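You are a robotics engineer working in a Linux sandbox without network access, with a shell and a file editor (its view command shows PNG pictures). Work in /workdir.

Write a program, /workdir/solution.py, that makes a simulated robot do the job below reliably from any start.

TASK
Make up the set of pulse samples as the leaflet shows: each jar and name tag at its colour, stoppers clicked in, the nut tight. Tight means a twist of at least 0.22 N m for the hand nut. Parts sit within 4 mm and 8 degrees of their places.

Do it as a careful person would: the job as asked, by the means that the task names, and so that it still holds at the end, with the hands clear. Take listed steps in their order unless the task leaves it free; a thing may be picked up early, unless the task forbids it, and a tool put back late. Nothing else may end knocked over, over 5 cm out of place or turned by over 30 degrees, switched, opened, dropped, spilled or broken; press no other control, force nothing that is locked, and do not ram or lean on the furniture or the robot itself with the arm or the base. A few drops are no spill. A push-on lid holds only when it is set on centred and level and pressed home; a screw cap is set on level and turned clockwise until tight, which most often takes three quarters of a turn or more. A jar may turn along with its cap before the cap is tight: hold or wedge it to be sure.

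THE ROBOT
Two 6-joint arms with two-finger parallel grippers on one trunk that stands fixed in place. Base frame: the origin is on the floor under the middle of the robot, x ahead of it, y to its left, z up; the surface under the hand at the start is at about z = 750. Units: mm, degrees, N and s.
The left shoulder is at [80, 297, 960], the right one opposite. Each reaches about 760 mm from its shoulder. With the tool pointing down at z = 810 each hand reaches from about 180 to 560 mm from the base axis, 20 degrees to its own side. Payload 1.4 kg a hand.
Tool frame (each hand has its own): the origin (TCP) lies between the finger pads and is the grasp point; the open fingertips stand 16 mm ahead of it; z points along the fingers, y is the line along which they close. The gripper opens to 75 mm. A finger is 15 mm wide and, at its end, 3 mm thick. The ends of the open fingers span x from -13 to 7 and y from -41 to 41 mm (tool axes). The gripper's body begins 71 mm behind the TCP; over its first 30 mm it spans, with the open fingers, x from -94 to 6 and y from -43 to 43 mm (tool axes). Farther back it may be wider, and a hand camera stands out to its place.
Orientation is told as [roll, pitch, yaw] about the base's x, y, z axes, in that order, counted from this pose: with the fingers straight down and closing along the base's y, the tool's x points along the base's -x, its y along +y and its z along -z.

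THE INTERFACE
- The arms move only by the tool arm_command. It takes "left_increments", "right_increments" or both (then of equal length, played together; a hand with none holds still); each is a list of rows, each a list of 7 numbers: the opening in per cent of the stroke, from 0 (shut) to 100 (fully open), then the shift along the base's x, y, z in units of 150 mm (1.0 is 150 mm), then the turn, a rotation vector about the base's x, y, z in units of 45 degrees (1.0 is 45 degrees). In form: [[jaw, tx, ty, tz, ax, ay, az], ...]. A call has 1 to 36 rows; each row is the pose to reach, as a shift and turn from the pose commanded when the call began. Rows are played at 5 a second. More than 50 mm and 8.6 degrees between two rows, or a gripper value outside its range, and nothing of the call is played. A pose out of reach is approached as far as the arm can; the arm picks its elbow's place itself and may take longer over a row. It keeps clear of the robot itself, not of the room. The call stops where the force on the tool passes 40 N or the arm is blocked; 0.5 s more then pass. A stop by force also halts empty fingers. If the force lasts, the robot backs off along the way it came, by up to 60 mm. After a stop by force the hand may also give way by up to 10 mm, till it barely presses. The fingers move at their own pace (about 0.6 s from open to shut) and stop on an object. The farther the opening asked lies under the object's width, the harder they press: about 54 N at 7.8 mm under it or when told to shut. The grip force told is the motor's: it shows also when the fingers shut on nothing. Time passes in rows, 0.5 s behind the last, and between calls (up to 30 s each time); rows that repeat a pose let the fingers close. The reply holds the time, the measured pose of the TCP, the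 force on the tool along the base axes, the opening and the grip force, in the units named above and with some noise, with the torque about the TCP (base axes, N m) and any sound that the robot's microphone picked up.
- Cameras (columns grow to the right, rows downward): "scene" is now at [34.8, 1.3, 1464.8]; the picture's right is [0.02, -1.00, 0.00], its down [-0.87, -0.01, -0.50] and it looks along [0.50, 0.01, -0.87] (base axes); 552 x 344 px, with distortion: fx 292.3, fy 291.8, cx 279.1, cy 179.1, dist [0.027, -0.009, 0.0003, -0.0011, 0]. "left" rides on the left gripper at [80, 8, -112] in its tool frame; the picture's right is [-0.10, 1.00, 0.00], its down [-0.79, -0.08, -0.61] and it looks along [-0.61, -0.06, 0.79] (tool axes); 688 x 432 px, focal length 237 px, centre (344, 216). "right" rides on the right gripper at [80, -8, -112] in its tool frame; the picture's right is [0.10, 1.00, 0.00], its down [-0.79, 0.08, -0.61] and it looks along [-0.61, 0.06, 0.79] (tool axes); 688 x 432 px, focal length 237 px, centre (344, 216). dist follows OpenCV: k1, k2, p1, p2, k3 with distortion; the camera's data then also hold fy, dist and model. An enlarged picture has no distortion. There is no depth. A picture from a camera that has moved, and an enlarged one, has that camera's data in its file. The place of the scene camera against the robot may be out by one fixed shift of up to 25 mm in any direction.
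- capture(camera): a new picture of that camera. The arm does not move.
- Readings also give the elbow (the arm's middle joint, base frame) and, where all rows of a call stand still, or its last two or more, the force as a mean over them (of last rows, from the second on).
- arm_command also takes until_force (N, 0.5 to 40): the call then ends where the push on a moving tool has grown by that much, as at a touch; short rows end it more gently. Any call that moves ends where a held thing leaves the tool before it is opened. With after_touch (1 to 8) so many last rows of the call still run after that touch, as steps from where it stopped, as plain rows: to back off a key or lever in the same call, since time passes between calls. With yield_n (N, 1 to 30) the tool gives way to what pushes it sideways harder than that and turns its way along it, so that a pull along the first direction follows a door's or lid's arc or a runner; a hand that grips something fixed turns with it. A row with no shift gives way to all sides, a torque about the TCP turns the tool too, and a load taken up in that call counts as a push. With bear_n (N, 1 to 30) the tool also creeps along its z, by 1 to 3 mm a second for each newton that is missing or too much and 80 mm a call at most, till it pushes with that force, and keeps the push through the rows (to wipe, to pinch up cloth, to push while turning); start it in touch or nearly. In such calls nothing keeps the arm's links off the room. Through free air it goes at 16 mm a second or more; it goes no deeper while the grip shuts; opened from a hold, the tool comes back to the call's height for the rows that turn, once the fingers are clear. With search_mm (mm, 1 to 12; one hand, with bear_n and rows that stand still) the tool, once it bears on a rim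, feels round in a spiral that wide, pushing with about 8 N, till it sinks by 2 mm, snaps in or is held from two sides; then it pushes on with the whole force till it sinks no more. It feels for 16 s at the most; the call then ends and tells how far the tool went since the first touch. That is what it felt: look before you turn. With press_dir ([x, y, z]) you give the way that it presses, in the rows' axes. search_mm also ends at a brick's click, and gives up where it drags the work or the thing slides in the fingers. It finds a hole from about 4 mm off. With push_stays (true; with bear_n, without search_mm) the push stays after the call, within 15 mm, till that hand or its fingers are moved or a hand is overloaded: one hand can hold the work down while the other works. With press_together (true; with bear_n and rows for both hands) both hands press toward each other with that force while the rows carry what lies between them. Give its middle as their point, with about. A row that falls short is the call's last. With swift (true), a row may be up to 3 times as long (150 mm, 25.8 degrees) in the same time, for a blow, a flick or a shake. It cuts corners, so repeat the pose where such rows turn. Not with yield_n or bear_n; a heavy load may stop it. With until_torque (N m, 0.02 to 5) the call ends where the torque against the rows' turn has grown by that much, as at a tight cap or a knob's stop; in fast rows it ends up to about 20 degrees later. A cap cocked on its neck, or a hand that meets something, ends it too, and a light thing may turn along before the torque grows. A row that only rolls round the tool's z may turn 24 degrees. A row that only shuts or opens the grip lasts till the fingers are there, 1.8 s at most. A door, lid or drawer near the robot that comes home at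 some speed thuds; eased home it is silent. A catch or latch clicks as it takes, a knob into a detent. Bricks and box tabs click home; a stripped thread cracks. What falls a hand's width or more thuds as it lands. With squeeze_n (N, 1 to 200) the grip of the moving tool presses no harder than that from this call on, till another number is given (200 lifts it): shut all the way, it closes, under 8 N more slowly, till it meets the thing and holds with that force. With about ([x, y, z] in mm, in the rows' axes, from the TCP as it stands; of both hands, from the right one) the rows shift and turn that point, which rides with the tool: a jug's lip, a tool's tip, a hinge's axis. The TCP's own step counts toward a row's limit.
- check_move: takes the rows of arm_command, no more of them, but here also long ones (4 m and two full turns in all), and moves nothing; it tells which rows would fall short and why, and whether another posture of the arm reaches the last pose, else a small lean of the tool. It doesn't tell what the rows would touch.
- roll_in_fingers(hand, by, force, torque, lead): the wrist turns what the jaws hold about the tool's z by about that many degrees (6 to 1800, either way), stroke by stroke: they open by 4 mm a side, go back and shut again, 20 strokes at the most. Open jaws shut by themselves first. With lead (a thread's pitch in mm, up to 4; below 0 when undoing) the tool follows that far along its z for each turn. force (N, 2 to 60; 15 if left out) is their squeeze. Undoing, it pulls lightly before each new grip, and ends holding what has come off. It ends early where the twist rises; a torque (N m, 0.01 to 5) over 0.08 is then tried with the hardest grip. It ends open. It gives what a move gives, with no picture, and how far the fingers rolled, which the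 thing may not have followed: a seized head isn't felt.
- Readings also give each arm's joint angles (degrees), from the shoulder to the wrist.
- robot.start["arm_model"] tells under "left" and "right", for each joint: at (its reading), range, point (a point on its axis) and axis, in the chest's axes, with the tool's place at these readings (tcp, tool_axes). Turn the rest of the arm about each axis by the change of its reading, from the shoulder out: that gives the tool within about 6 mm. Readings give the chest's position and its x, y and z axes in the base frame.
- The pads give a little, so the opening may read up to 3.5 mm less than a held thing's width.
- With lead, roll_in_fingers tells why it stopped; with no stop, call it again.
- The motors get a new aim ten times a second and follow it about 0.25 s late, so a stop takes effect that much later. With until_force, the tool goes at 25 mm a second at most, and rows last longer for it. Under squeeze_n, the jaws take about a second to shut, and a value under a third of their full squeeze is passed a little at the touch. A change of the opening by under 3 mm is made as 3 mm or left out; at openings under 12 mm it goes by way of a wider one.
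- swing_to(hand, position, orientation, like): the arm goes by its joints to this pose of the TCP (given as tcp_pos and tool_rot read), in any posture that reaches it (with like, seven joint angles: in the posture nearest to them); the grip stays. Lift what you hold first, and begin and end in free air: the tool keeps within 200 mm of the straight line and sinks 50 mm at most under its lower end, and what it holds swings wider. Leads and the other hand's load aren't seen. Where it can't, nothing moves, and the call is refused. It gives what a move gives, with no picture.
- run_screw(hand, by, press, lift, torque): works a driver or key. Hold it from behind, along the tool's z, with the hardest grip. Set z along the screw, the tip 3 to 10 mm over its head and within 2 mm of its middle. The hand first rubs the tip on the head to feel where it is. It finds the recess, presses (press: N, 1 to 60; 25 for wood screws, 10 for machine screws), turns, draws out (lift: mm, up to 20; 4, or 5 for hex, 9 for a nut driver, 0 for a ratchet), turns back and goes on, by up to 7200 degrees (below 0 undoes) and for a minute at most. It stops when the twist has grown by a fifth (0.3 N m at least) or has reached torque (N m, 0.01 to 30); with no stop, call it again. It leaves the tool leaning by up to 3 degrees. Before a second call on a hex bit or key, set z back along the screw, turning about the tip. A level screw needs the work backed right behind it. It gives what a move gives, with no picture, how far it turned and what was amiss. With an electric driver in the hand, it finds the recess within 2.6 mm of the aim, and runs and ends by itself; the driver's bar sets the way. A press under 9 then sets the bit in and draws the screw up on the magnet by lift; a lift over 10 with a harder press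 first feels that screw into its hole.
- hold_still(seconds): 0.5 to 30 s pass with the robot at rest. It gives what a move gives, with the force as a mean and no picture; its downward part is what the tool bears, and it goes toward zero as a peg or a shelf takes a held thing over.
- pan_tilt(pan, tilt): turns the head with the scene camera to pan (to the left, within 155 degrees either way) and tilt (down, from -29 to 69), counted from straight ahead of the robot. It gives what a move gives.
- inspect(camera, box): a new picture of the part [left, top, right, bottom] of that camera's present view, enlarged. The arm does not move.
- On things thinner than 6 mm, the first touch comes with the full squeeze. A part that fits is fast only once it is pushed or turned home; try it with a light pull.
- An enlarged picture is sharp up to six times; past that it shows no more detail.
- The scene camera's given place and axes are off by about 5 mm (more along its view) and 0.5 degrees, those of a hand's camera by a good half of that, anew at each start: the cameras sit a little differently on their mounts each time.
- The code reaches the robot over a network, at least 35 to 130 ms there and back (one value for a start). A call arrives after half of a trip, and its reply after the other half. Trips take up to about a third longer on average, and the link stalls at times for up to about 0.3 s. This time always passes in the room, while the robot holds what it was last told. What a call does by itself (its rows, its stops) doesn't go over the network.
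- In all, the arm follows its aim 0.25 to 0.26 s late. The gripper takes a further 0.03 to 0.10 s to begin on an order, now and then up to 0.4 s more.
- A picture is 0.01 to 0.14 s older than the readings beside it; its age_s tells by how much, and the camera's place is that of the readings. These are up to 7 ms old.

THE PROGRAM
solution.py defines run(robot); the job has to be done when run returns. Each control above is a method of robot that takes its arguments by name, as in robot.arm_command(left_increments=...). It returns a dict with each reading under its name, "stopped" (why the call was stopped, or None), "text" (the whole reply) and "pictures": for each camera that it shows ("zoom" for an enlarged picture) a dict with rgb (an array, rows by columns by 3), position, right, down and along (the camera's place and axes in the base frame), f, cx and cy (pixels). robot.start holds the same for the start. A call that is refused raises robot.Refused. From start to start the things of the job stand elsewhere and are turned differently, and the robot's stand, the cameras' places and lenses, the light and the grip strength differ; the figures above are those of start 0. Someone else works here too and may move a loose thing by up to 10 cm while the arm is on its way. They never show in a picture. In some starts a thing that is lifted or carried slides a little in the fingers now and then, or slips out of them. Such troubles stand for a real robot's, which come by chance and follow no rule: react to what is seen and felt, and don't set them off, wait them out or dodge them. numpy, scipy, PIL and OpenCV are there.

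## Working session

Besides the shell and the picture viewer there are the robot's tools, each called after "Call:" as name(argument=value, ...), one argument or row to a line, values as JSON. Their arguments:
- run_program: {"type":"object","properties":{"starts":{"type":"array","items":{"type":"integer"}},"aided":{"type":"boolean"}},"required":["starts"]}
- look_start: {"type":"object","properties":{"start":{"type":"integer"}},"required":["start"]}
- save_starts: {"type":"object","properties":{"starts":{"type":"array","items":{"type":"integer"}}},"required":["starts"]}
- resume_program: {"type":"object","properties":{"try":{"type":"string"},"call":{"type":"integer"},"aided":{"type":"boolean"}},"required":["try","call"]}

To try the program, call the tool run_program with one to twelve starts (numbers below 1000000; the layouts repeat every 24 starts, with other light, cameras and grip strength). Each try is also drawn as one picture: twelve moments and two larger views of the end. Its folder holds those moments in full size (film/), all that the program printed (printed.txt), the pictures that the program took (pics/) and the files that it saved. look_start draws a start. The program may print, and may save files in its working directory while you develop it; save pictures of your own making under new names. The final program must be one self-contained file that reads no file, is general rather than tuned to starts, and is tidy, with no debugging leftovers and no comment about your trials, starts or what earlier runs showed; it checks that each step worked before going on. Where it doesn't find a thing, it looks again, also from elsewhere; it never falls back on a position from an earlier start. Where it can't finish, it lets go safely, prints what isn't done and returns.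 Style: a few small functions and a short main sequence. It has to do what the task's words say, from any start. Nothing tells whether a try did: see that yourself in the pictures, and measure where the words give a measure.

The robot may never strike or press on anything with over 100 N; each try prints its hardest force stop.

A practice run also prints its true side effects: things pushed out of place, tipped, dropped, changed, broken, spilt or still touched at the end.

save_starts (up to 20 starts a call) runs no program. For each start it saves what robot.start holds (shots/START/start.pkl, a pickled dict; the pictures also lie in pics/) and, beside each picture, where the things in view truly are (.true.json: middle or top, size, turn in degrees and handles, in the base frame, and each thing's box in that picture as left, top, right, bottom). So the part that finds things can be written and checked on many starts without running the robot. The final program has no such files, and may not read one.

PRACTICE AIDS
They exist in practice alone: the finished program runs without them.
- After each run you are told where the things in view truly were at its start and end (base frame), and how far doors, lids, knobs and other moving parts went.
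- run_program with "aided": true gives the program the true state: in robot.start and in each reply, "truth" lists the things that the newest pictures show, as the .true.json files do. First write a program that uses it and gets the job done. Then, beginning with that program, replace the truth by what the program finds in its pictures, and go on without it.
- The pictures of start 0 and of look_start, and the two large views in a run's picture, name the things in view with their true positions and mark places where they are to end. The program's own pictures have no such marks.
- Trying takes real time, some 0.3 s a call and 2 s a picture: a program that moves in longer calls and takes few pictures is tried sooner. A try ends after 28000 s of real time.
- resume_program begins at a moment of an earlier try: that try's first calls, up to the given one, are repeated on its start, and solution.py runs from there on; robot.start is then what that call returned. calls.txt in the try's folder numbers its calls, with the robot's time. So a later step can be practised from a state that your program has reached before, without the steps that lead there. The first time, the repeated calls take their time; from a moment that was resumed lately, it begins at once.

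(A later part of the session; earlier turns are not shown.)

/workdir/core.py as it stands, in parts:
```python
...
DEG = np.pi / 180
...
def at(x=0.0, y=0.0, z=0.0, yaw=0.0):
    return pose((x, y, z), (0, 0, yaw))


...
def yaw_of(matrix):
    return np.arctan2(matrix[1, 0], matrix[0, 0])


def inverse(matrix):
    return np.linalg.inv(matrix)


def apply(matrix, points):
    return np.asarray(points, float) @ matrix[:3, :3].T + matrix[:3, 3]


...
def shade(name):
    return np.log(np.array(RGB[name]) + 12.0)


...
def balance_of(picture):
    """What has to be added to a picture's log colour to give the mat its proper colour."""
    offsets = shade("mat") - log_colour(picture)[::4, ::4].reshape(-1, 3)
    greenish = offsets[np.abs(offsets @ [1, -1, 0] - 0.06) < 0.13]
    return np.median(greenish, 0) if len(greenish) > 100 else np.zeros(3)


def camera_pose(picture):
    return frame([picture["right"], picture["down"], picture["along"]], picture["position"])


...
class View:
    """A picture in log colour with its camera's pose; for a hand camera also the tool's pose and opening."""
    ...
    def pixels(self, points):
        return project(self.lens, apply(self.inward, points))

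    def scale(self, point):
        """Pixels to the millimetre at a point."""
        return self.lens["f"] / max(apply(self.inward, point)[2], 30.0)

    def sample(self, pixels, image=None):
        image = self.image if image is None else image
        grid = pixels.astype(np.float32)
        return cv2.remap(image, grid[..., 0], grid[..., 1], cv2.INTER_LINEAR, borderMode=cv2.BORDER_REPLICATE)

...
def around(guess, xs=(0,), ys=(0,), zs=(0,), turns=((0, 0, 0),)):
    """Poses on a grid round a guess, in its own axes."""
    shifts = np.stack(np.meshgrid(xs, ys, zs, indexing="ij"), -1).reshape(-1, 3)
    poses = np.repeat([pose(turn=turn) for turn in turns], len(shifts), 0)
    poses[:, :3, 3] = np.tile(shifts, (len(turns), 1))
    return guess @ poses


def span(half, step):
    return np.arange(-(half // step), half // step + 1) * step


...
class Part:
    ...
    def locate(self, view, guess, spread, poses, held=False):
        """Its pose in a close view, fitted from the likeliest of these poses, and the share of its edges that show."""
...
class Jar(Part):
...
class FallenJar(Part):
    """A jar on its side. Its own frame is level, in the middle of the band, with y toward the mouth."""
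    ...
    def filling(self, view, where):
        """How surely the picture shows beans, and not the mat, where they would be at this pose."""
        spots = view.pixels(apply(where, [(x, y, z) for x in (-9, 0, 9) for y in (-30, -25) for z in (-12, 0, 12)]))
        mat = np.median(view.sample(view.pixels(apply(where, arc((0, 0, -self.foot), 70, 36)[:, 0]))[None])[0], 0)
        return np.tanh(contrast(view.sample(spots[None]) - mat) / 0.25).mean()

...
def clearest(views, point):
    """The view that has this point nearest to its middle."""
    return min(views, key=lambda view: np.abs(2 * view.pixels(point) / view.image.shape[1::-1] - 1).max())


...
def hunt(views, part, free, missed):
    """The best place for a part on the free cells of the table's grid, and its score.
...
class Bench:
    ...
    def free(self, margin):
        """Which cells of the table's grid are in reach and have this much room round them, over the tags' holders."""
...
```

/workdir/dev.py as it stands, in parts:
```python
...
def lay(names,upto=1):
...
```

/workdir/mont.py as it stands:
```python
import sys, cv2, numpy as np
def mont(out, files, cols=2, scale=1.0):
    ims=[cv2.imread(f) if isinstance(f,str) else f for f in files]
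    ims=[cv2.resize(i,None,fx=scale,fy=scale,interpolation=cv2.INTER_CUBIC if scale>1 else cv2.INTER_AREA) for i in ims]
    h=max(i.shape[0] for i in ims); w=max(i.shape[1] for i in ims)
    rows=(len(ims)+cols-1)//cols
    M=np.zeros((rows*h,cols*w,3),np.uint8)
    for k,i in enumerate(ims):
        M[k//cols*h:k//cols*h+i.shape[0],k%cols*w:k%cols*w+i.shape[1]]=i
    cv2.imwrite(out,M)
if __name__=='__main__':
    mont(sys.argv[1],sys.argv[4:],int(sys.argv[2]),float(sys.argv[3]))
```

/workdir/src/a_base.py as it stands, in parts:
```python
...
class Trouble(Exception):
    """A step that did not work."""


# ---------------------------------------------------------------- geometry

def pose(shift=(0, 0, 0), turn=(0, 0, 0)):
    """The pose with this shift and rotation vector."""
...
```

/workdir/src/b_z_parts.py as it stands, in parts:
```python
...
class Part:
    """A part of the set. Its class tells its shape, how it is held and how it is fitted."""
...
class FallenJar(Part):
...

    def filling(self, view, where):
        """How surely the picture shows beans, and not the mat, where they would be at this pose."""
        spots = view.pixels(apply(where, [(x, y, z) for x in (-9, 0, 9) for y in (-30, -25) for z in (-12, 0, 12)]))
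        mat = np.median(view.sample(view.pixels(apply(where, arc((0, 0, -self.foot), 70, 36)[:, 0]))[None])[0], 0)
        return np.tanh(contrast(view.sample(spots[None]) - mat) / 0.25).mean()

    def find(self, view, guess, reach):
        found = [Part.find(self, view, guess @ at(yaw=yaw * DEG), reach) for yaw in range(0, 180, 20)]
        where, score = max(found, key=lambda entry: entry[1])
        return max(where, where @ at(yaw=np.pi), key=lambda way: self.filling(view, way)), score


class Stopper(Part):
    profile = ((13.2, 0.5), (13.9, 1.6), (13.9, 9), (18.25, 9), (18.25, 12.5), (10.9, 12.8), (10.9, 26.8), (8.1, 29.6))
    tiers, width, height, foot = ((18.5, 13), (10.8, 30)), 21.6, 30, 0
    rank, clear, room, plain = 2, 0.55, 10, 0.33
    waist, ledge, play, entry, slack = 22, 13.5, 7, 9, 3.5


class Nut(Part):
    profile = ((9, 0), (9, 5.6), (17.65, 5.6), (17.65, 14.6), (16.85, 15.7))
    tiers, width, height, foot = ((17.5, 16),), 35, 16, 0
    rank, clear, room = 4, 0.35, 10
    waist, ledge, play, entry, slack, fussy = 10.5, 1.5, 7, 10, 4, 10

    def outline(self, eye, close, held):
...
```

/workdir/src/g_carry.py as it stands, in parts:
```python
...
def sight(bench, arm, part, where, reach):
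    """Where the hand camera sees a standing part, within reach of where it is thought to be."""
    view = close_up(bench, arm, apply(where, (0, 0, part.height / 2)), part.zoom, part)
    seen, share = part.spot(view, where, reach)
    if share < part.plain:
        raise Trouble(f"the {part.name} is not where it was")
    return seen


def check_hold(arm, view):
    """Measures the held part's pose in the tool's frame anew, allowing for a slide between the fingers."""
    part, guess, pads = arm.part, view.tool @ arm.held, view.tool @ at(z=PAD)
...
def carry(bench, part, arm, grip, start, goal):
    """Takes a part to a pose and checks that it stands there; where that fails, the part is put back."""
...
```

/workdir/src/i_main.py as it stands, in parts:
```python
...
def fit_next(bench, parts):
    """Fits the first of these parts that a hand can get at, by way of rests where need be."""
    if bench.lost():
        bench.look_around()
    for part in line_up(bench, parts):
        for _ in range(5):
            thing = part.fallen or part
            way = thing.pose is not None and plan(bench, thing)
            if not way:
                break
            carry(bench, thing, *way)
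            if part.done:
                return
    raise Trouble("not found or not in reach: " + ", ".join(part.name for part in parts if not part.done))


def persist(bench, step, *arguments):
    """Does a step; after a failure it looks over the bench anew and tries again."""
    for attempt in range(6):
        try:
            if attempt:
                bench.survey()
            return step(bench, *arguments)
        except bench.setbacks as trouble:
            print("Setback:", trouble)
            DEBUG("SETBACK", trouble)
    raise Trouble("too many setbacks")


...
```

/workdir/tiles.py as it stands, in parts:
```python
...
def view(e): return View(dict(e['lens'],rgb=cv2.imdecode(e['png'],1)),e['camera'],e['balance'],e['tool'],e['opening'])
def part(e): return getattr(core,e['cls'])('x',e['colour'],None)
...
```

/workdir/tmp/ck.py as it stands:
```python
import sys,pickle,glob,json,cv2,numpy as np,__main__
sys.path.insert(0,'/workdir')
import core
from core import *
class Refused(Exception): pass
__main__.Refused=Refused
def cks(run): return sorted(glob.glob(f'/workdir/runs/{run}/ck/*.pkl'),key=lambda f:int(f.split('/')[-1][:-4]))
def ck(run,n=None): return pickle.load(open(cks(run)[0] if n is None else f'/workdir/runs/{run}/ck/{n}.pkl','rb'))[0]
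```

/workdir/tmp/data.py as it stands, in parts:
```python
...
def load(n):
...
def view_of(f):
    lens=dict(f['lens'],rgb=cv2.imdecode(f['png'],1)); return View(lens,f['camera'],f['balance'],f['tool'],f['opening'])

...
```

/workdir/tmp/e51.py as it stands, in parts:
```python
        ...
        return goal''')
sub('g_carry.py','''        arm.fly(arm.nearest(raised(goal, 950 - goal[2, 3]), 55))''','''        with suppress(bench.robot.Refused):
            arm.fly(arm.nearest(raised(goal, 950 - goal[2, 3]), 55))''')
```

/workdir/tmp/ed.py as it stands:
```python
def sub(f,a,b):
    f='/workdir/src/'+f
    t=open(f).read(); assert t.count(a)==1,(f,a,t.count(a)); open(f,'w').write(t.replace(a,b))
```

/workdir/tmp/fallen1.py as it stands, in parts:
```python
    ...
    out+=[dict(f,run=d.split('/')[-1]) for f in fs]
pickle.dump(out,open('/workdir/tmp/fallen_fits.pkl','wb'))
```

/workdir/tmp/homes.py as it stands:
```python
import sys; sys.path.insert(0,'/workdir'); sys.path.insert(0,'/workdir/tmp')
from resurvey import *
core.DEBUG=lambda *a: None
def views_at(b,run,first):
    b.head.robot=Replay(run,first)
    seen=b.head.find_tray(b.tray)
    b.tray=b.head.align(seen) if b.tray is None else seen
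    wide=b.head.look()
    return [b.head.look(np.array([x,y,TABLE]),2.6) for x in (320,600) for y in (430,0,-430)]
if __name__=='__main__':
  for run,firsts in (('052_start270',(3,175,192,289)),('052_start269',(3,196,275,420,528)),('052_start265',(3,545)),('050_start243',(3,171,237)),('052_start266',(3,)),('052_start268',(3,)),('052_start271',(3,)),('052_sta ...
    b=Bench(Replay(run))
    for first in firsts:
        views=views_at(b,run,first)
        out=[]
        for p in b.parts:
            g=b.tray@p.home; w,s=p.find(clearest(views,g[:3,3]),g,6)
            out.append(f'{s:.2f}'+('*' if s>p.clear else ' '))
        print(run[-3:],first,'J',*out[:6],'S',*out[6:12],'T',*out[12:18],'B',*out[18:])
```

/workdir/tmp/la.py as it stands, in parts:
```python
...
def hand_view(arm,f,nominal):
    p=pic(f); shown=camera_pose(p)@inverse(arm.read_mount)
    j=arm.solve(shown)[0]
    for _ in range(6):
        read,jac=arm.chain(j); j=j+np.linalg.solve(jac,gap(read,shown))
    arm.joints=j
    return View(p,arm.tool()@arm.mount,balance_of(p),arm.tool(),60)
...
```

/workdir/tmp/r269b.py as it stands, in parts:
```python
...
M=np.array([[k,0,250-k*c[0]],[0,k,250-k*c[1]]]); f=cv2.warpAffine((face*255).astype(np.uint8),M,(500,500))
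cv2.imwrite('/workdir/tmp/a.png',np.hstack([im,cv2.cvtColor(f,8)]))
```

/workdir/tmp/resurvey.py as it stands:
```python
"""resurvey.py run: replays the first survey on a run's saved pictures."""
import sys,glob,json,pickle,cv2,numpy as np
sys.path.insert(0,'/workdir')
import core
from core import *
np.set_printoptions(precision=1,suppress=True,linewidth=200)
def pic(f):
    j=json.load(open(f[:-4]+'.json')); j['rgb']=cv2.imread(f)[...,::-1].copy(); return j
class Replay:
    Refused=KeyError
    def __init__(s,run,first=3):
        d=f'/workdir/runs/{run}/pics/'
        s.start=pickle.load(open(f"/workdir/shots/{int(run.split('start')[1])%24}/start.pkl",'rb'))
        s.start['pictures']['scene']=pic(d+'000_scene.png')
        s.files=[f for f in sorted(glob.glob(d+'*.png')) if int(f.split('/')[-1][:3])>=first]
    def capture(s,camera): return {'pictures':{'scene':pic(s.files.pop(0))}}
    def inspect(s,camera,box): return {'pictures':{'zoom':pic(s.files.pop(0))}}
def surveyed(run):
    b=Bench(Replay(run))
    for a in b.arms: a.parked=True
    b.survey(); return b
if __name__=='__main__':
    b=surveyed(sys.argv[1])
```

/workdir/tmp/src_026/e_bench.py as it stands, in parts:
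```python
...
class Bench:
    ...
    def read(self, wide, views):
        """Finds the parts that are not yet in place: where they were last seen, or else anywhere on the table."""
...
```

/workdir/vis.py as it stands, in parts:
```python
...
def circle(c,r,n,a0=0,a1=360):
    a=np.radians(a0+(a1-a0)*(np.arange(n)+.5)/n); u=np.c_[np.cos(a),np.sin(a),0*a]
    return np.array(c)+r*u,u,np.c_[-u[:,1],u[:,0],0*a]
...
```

```bash
cd /workdir; grep -l "left the tool" runs/0[3-5]*/printed.txt | tr '\n' ' '; cat > tmp/fallen2.py <<'EOF'
import sys; sys.path.insert(0,'/workdir'); sys.path.insert(0,'/workdir/tmp')
from homes import *
import dev
core.DEBUG=lambda *a: None
cases=[]
for run in sys.argv[1:]:
    d=f'/workdir/runs/{run}/pics/'
    ns=[int(f.split('/')[-1][:3]) for f in sorted(glob.glob(d+'*_scene.png'))]
    firsts=[a for a,c in zip(ns,ns[1:]) if c-a==2][2:]
    try: b=surveyed(run)
    except Exception as e: print(run,e); continue
    last=[]
    for first in firsts[:5]:
        try: views=views_at(b,run,first)
        except Exception as e: print(run,first,e); continue
        for j in b.jars: j.pose=None
        for j in b.jars:
            w,s=hunt(views,j,b.free(j.room),[])
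            if s<0.5:
                f=FallenJar(j); w2,s2=hunt(views,f,b.free(f.room),[])
                if s2>max(s+0.1,f.clear) and not any(np.linalg.norm(w2[:2,3]-p)<3 for p in last):
                    v=clearest(views,w2[:3,3]); last.append(w2[:2,3])
                    print(run,first,j.colour,round(s2,2),w2[:3,3],yaw_of(w2)/DEG,f.filling(v,w2),f.filling(v,w2@at(yaw=np.pi)),flush=True)
                    cases.append((run,first,j.colour,v.lens,v.camera,b.head.balance,w2))
                    continue
            if s>j.clear: j.pose=w
pickle.dump(cases,open('/workdir/tmp/fallen_scene.pkl','wb'))
EOF
timeout 560 python3 tmp/fallen2.py 056_start289 056_start285 056_start286 052_start266 052_start270 052_start279 050_start243 034_start179
```

```text
runs/030_start108/printed.txt runs/031_start27/printed.txt runs/034_start179/printed.txt runs/050_start243/printed.txt runs/051_start243/printed.txt runs/052_start266/printed.txt runs/052_start270/printed.txt runs/052_start279/printed.txt runs/056_start285/printed.txt runs/056_start286/printed.txt runs/056_start289/printed.txt 056_start289 199 green 0.89 [570.3  360.01 772.5 ] 18.18411158927597 0.83008265 0.81101775
056_start285 172 white 0.6 [410.08 235.03 772.5 ] 140.37949951933174 0.9382891 0.89215916
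056_start286 91 red 0.9 [347.21 312.06 772.5 ] 178.55355674093943 0.9877322 0.90503216
052_start266 92 white 0.63 [286.94 281.63 772.5 ] -159.3092042552209 0.8945547 0.69887644
052_start266 367 black 0.38 [ 519.52 -176.37  772.5 ] 84.66718265586093 0.9987951 0.9979651
052_start270 175 green 0.82 [448.11 393.91 772.5 ] -3.1793278147865434 0.9601037 0.5001118
052_start270 312 black 0.36 [507.93 151.2  772.5 ] 99.59328313599305 0.9647515 0.9214518
052_start279 196 green 0.83 [590.57 490.06 772.5 ] 13.211131311637784 0.9133836 0.40777147
050_start243 171 green 0.85 [221.73 299.85 772.5 ] 175.6028473684087 0.92950183 0.8769323
050_start243 237 green 0.84 [213.97 301.6  772.5 ] 175.9351458618361 0.91541904 0.8549657
034_start179 112 white 0.63 [453.26 380.46 772.5 ] -159.0496724084506 0.84493726 0.6695986
```

```bash
cd /workdir; cat > tmp/fallen3.py <<'EOF'
import sys; sys.path.insert(0,'/workdir'); sys.path.insert(0,'/workdir/tmp')
from data import *
from resurvey import pic
from ck import ck
cases=[]
for run,first,c,lens,cam,bal,w in pickle.load(open('/workdir/tmp/fallen_scene.pkl','rb')):
    if c=='black': continue
    if run=='056_start289': w=w@at(yaw=np.pi)
    cases.append((f'{run[-3:]}:{first}',c,View(lens,cam,bal),w))
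for f in pickle.load(open('/workdir/tmp/fallen_fits.pkl','rb')):
    if f['score']>0.7: cases.append((f"{f['run'][-3:]}:{f['n']}",f['colour'],view_of(f),f['where']))
for run,n,c,w in (('056_start289',246,'green',at(570,360,772.5,198*DEG)),('056_start289',253,'green',at(570,360,772.5,198*DEG))):
    p=pic(f'/workdir/runs/{run}/pics/{n}_zoom.png'); v=View(p,camera_pose(p),balance_of(p)); f=FallenJar(Jar('',c,at()))
    poses=around(w,span(30,2),span(30,2),span(10,5),[(0,0,t*DEG) for t in (-6,0,6)])
    w,s=f.locate(v,w,(20,20,8,3,3,8),poses); print(s); cases.append((f'{run[-3:]}:{n}',c,v,w))
def crop(v,w,text,size=240):
    c=v.pixels(w[:3,3]); k=size/(110*v.scale(w[:3,3])); M=np.array([[k,0,size/2-k*c[0]],[0,k,size/2-k*c[1]]])
    o=cv2.warpAffine(v.lens['rgb'][...,::-1],M,(size,size),flags=cv2.INTER_CUBIC); o=np.clip(o*(220/max(np.percentile(o,99),60)),0,255).astype(np.uint8)
    for y,col in ((24.6,(0,0,255)),(-37.4,(255,0,0))):
        q=v.pixels(apply(w,(0,y,0)))*k+M[:,2]; cv2.circle(o,tuple(int(x) for x in q),2,col,-1)
    cv2.putText(o,text,(2,12),0,0.42,(0,255,255),1,cv2.LINE_AA); return o
if __name__=='__main__':
    ims=[crop(v,w,n) for n,c,v,w in cases]
    while len(ims)%6: ims.append(0*ims[0])
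    cv2.imwrite('/workdir/tmp/a.png',np.vstack([np.hstack(ims[i:i+6]) for i in range(0,len(ims),6)]))
EOF
python3 tmp/fallen3.py
```

```text
1.0
1.0
```

View /workdir/tmp/a.png

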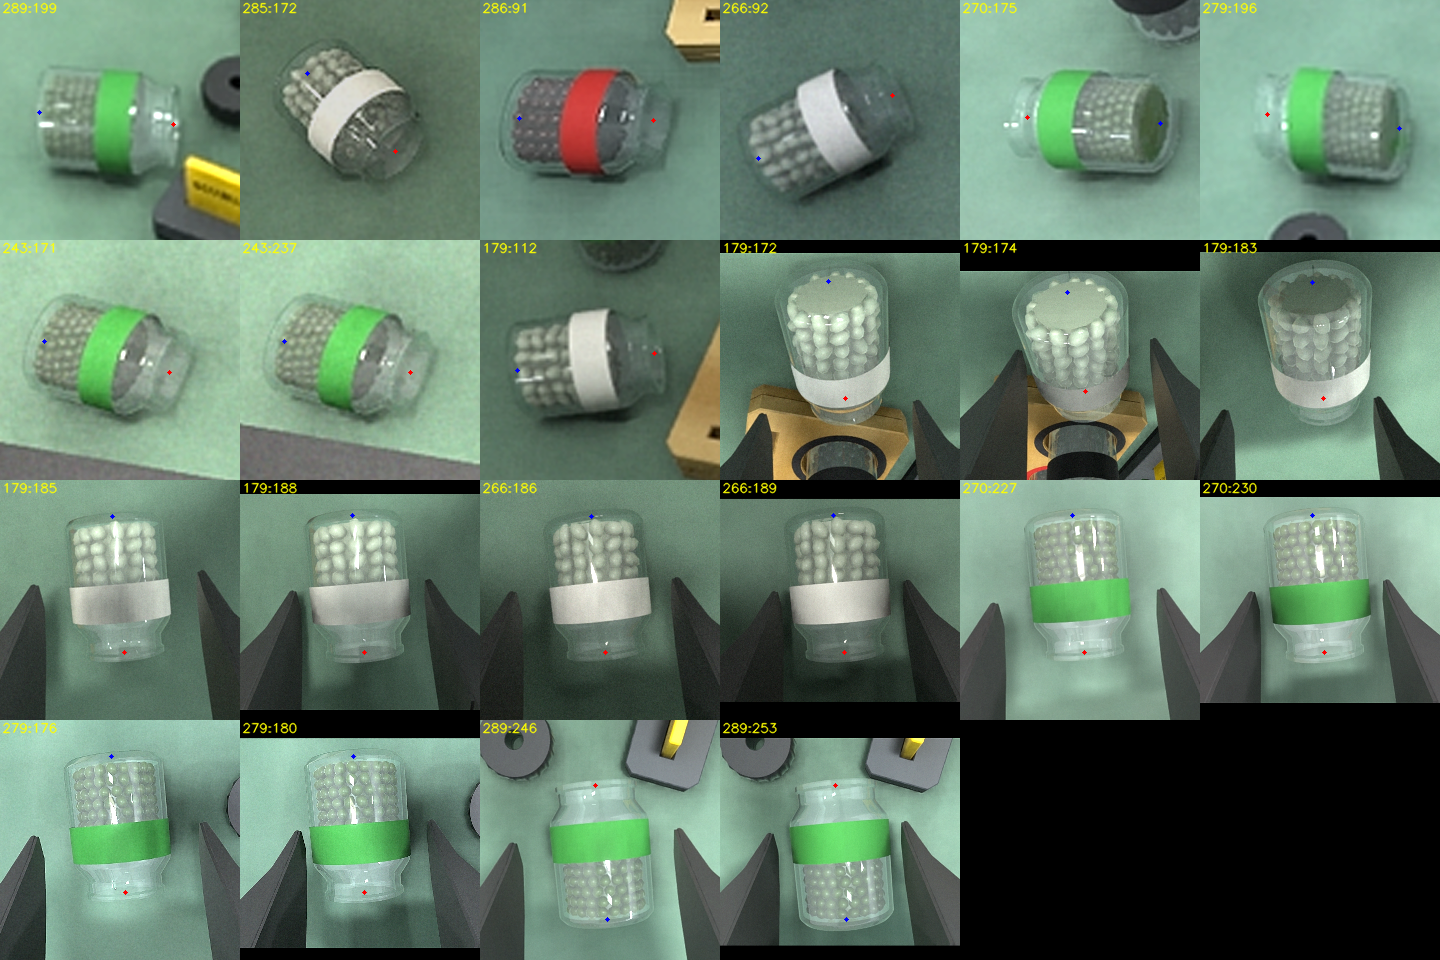

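```bash
cd /workdir; cat > tmp/fallen4.py <<'EOF'
from fallen3 import *
def spots(v,w,ys,r,arcs):
    eye=apply(inverse(w),v.eye); a=np.arctan2(eye[2],eye[0])+np.radians(arcs)
    return v.pixels(apply(w,np.array([[(r*np.cos(t),y,r*np.sin(t)) for t in a] for y in ys])))
def feats(v,w,ys,r,arcs):
    s=v.sample(spots(v,w,ys,r,arcs))
    warm=np.median(s@[1,-1,0])
    g=s.mean(-1); grain=np.median(np.abs(np.diff(g,axis=0)))+np.median(np.abs(np.diff(g,axis=1)))
    return np.array([warm,grain])
for n,c,v,w in cases:
    row=[]
    for ys,r,arcs in ((np.arange(-30,-13,2),18,np.arange(-48,49,8)),(np.arange(-32,-19,2),18,np.arange(-48,49,8)),(np.arange(-30,-17,2),18,np.arange(-72,73,8))):
        a=feats(v,w,ys,r,arcs); b=feats(v,w@at(yaw=np.pi),ys,r,arcs); row+=[a-b]
    print(f'{n:9}{c:7}',*[np.round(x,3) for x in row],sep='\t')
EOF
cd tmp; python3 fallen4.py
```

```text
1.0
1.0
289:199  green  	[0. 0.]	[0.1 0. ]	[ 0. -0.]
285:172  white  	[0.  0.1]	[0.1 0.1]	[0.1 0.1]
286:91   red    	[ 0.1 -0. ]	[ 0.2 -0. ]	[0.2 0. ]
266:92   white  	[0.1 0.1]	[0.1 0.1]	[0.1 0.1]
270:175  green  	[0.1 0.1]	[0.1 0.1]	[0.1 0. ]
279:196  green  	[0.1 0. ]	[0.1 0. ]	[0.1 0. ]
243:171  green  	[0. 0.]	[0. 0.]	[0. 0.]
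243:237  green  	[0. 0.]	[0. 0.]	[0. 0.]
179:112  white  	[0.1 0.2]	[0.1 0.2]	[0.1 0.1]
179:172  white  	[-0.1  0.2]	[-0.2  0.2]	[-0.1  0.1]
179:174  white  	[-0.1  0.1]	[-0.1  0. ]	[-0.1  0. ]
179:183  white  	[0.1 0.1]	[0.1 0.1]	[0.1 0.1]
179:185  white  	[0.1 0.2]	[0.1 0.2]	[0.1 0.1]
179:188  white  	[0.1 0.2]	[0.1 0.2]	[0.1 0.2]
266:186  white  	[0.1 0.1]	[0.1 0.1]	[0.1 0.1]
266:189  white  	[0.1 0.1]	[0.1 0.1]	[0.1 0.1]
270:227  green  	[0.1 0.1]	[0.1 0.1]	[0.1 0. ]
270:230  green  	[0.1 0.1]	[0.1 0. ]	[0.1 0. ]
279:176  green  	[0.1 0.1]	[0.1 0.1]	[0.1 0.1]
279:180  green  	[0.1 0. ]	[0.1 0. ]	[0.1 0. ]
289:246  green  	[0.1 0. ]	[0.1 0. ]	[0.1 0. ]
289:253  green  	[0.1 0. ]	[0.1 0. ]	[0.1 0. ]
```

```bash
cd /workdir/tmp; sed -i 's/^from fallen3 import \*/from fallen3 import *\nnp.set_printoptions(precision=3)/' fallen4.py; python3 fallen4.py
```

```text
1.0
1.0
289:199  green  	[0.039 0.012]	[0.05  0.031]	[ 0.048 -0.007]
285:172  white  	[0.034 0.085]	[0.051 0.095]	[0.064 0.061]
286:91   red    	[ 0.131 -0.018]	[ 0.16  -0.005]	[0.164 0.01 ]
266:92   white  	[0.084 0.144]	[0.1   0.133]	[0.103 0.13 ]
270:175  green  	[0.109 0.054]	[0.111 0.09 ]	[0.111 0.045]
279:196  green  	[0.1   0.024]	[0.105 0.045]	[0.101 0.023]
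243:171  green  	[0.013 0.011]	[0.025 0.026]	[0.035 0.019]
243:237  green  	[0.009 0.   ]	[0.022 0.029]	[0.028 0.015]
179:112  white  	[0.089 0.161]	[0.104 0.157]	[0.108 0.14 ]
179:172  white  	[-0.106  0.153]	[-0.195  0.175]	[-0.109  0.109]
179:174  white  	[-0.071  0.058]	[-0.071  0.03 ]	[-0.083  0.028]
179:183  white  	[0.103 0.067]	[0.133 0.079]	[0.131 0.058]
179:185  white  	[0.095 0.166]	[0.135 0.179]	[0.127 0.145]
179:188  white  	[0.09  0.179]	[0.127 0.184]	[0.129 0.155]
266:186  white  	[0.095 0.146]	[0.118 0.13 ]	[0.12  0.134]
266:189  white  	[0.083 0.12 ]	[0.121 0.119]	[0.116 0.094]
270:227  green  	[0.074 0.058]	[0.102 0.071]	[0.092 0.043]
270:230  green  	[0.061 0.052]	[0.096 0.028]	[0.088 0.044]
279:176  green  	[0.079 0.086]	[0.09  0.087]	[0.092 0.067]
279:180  green  	[0.064 0.048]	[0.084 0.03 ]	[0.082 0.029]
289:246  green  	[0.061 0.045]	[0.083 0.042]	[0.071 0.017]
289:253  green  	[0.063 0.046]	[0.088 0.024]	[0.079 0.005]
```

```bash
cd /workdir/tmp; python3 - <<'EOF'
from ed import sub
import re
t=open('/workdir/src/b_z_parts.py').read()
a=t.index('    def filling(self'); b=t.index('class Stopper')
t=t[:a]+'''    def filling(self, view, where):
        """How much the picture looks like beans, warmer and grainier than the mat, where this pose would have them."""
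        x, _, z = apply(inverse(where), view.eye)
        angles = np.arctan2(z, x) + span(48, 8) * DEG
        spots = [[(18 * np.cos(angle), y, 18 * np.sin(angle)) for angle in angles] for y in range(-32, -19, 2)]
        colours = view.sample(view.pixels(apply(where, spots))) - shade("mat")
        grain = sum(np.median(np.abs(np.diff(colours.mean(-1), axis=axis))) for axis in (0, 1))
        return np.clip(np.median(colours @ [1, -1, 0]), 0, 0.12) + grain

    def way_round(self, view, where, doubt=0.0):
        """This pose or, if the beans show at the other end by more than the doubt, the reverse one."""
        reverse = where @ at(yaw=np.pi)
        return reverse if self.filling(view, reverse) > self.filling(view, where) + doubt else where

    def find(self, view, guess, reach):
        found = [Part.find(self, view, guess @ at(yaw=yaw * DEG), reach) for yaw in range(0, 180, 20)]
        where, score = max(found, key=lambda entry: entry[1])
        return self.way_round(view, where), score

    def spot(self, view, guess, reach):
        where, share = super().spot(view, guess, reach)
        return self.way_round(view, where, 0.03), share


'''+t[b:]
open('/workdir/src/b_z_parts.py','w').write(t)
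EOF
cd ..; ./build.sh; cd tmp; cat > fallen5.py <<'EOF'
from fallen3 import *
np.set_printoptions(precision=3)
for n,c,v,w in cases:
    f=FallenJar(Jar('',c,at()))
    def warm(w):
        x,_,z=apply(inverse(w),v.eye); A=np.arctan2(z,x)+span(48,8)*DEG
        s=v.sample(v.pixels(apply(w,[[(18*np.cos(a),y,18*np.sin(a)) for a in A] for y in range(-32,-19,2)])))-shade('mat')
        return np.median(s@[1,-1,0])
    a,b=f.filling(v,w),f.filling(v,w@at(yaw=np.pi))
    print(f'{n:9}{c:7} {a:.3f} {b:.3f} diff {a-b:.3f}   warm {warm(w):.3f} {warm(w@at(yaw=np.pi)):.3f}')
EOF
python3 fallen5.py
```

```text
1.0
1.0
289:199  green   0.203 0.122 diff 0.081   warm 0.096 0.046
285:172  white   0.304 0.187 diff 0.116   warm 0.150 0.099
286:91   red     0.183 0.143 diff 0.040   warm 0.235 0.075
266:92   white   0.310 0.097 diff 0.213   warm 0.140 0.040
270:175  green   0.208 0.019 diff 0.189   warm 0.099 -0.012
279:196  green   0.164 0.020 diff 0.144   warm 0.099 -0.006
243:171  green   0.186 0.135 diff 0.051   warm 0.102 0.077
243:237  green   0.190 0.139 diff 0.051   warm 0.097 0.075
179:112  white   0.332 0.091 diff 0.241   warm 0.139 0.036
179:172  white   0.394 0.219 diff 0.175   warm 0.141 0.336
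179:174  white   0.294 0.265 diff 0.030   warm 0.139 0.211
179:183  white   0.267 0.078 diff 0.190   warm 0.142 0.010
179:185  white   0.354 0.063 diff 0.291   warm 0.143 0.008
179:188  white   0.386 0.099 diff 0.287   warm 0.144 0.017
266:186  white   0.354 0.135 diff 0.219   warm 0.150 0.031
266:189  white   0.382 0.172 diff 0.210   warm 0.150 0.029
270:227  green   0.229 0.060 diff 0.169   warm 0.098 -0.004
270:230  green   0.232 0.108 diff 0.124   warm 0.096 0.001
279:176  green   0.229 0.052 diff 0.176   warm 0.096 0.006
279:180  green   0.252 0.138 diff 0.114   warm 0.095 0.012
289:246  green   0.201 0.079 diff 0.122   warm 0.080 -0.003
289:253  green   0.182 0.078 diff 0.104   warm 0.080 -0.008
```

```bash
cd /workdir/tmp; python3 - <<'EOF'
from ed import sub
sub('a_base.py','''    """A step that did not work."""
''','''    """A step that did not work."""


class Rethink(Exception):
    """A part has been seen to lie otherwise than was planned for."""
''')
sub('g_carry.py','''        raise Trouble(f"the {part.name} is not where it was")
    return seen
''','''        raise Trouble(f"the {part.name} is not where it was")
    if seen[:3, 1] @ where[:3, 1] < 0:
        part.pose = seen
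        raise Rethink
    return seen
''')
sub('i_main.py',"""        for _ in range(5):
            thing""","""        for _ in range(6):
            thing""")
sub('i_main.py',"""            carry(bench, thing, *way)
""","""            with suppress(Rethink):
                carry(bench, thing, *way)
""")
sub('i_main.py',"for attempt in range(6):","for attempt in range(8):")
EOF
cd ..; ./build.sh; cat > solution.py <<'EOF'
import sys; sys.path.insert(0,'/workdir')
from dev import *
import dev
def run(robot):
    rng=np.random.default_rng(int(abs(sum(robot.start['left_tcp_pos']))*10)+int(abs(robot.start['right_tcp_pos'][1])*10))
    names=[f'{c} jar' for c in rng.permutation(core.COLOURS)[:3]]; print(names)
    dev.lay(names)(robot)
EOF
cat summ.py
```

```text
"""One line per carry from a run's log."""
import sys,re
for d in sys.argv[1:]:
    print('==',d); cur=None; out=[]
    for l in open(d+'/log.txt'):
        l=l.rstrip()
        m=re.match(r'(\S.*) (left|right) tilt (\d+) \[(.*)\] -> \[(.*)\]',l)
        if m:
            g=m[5].split(); s=m[4].split()
            cur=[f"{m[1].replace('stopper of the','stop').replace(' name','')[:16]:16s} {m[2][0].upper()}{m[3]:2s} {float(s[0]):4.0f},{float(s[1]):4.0f}"+('>rest' if float(g[2])<751 else '     ')]; out.append(cur); continue
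        if cur is None: continue
        m=re.search(r'(see|held) (.*): ([\d.]+) d\[(.*?)\] r\[(.*?)\]',l)
        if m:
            dd=[float(x) for x in m[4].split()]; n=sum(x*x for x in dd)**.5; r=max(abs(float(x)) for x in m[5].split())
            cur.append(f"{m[1][0]}{m[3][1:] if m[3][0]=='0' else '1.0'}"+(f'({n:.0f})' if n>3 else '')+(f'<{r:.0f}>' if r>2.5 else ''))
        elif 'at grip' in l: cur.append('G%.1f'%float(l.split('[')[1].strip(']').split()[2]))
        elif '   tray' in l: cur.append('T'+l.split()[-1])
        elif 'sunk' in l: cur.append('S')
        elif '   above' in l: cur.append('a%.0f'%sum(float(x)**2 for x in l.split('[')[1].strip(']').split()[:2])**.5)
        elif 'rocked' in l: cur.append('r')
        elif 'lowered' in l: cur.append('L%.0f'%float(l.split('[')[1].strip(']').split()[2]))
        elif 'pressed' in l: cur.append('P'+l.split()[1])
        elif 'rests' in l: cur.append('=%s'%','.join('%.0f'%float(x) for x in l.split('[')[1].strip(']').split()))
        elif 'stroke' in l: cur.append('|%s:%s'%(l.split()[1],l.split(']')[0].split()[-1]))
        elif 'height' in l: cur.append('z%.1f'%float(l.split()[1]))
        elif 'SETBACK' in l or 'FAILED' in l: cur.append('!!'+l[:70])
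        elif 'stopped=' in l and 'None' not in l: cur.append('!STOP'+l.split('hand):')[-1][:25])
        elif 'search' in l: cur.append('?'+l.strip()[7:])
        elif 'CHECKPOINT' in l: cur.append('#'+l.split()[1])
    for c in out: print(' '.join(c))
```

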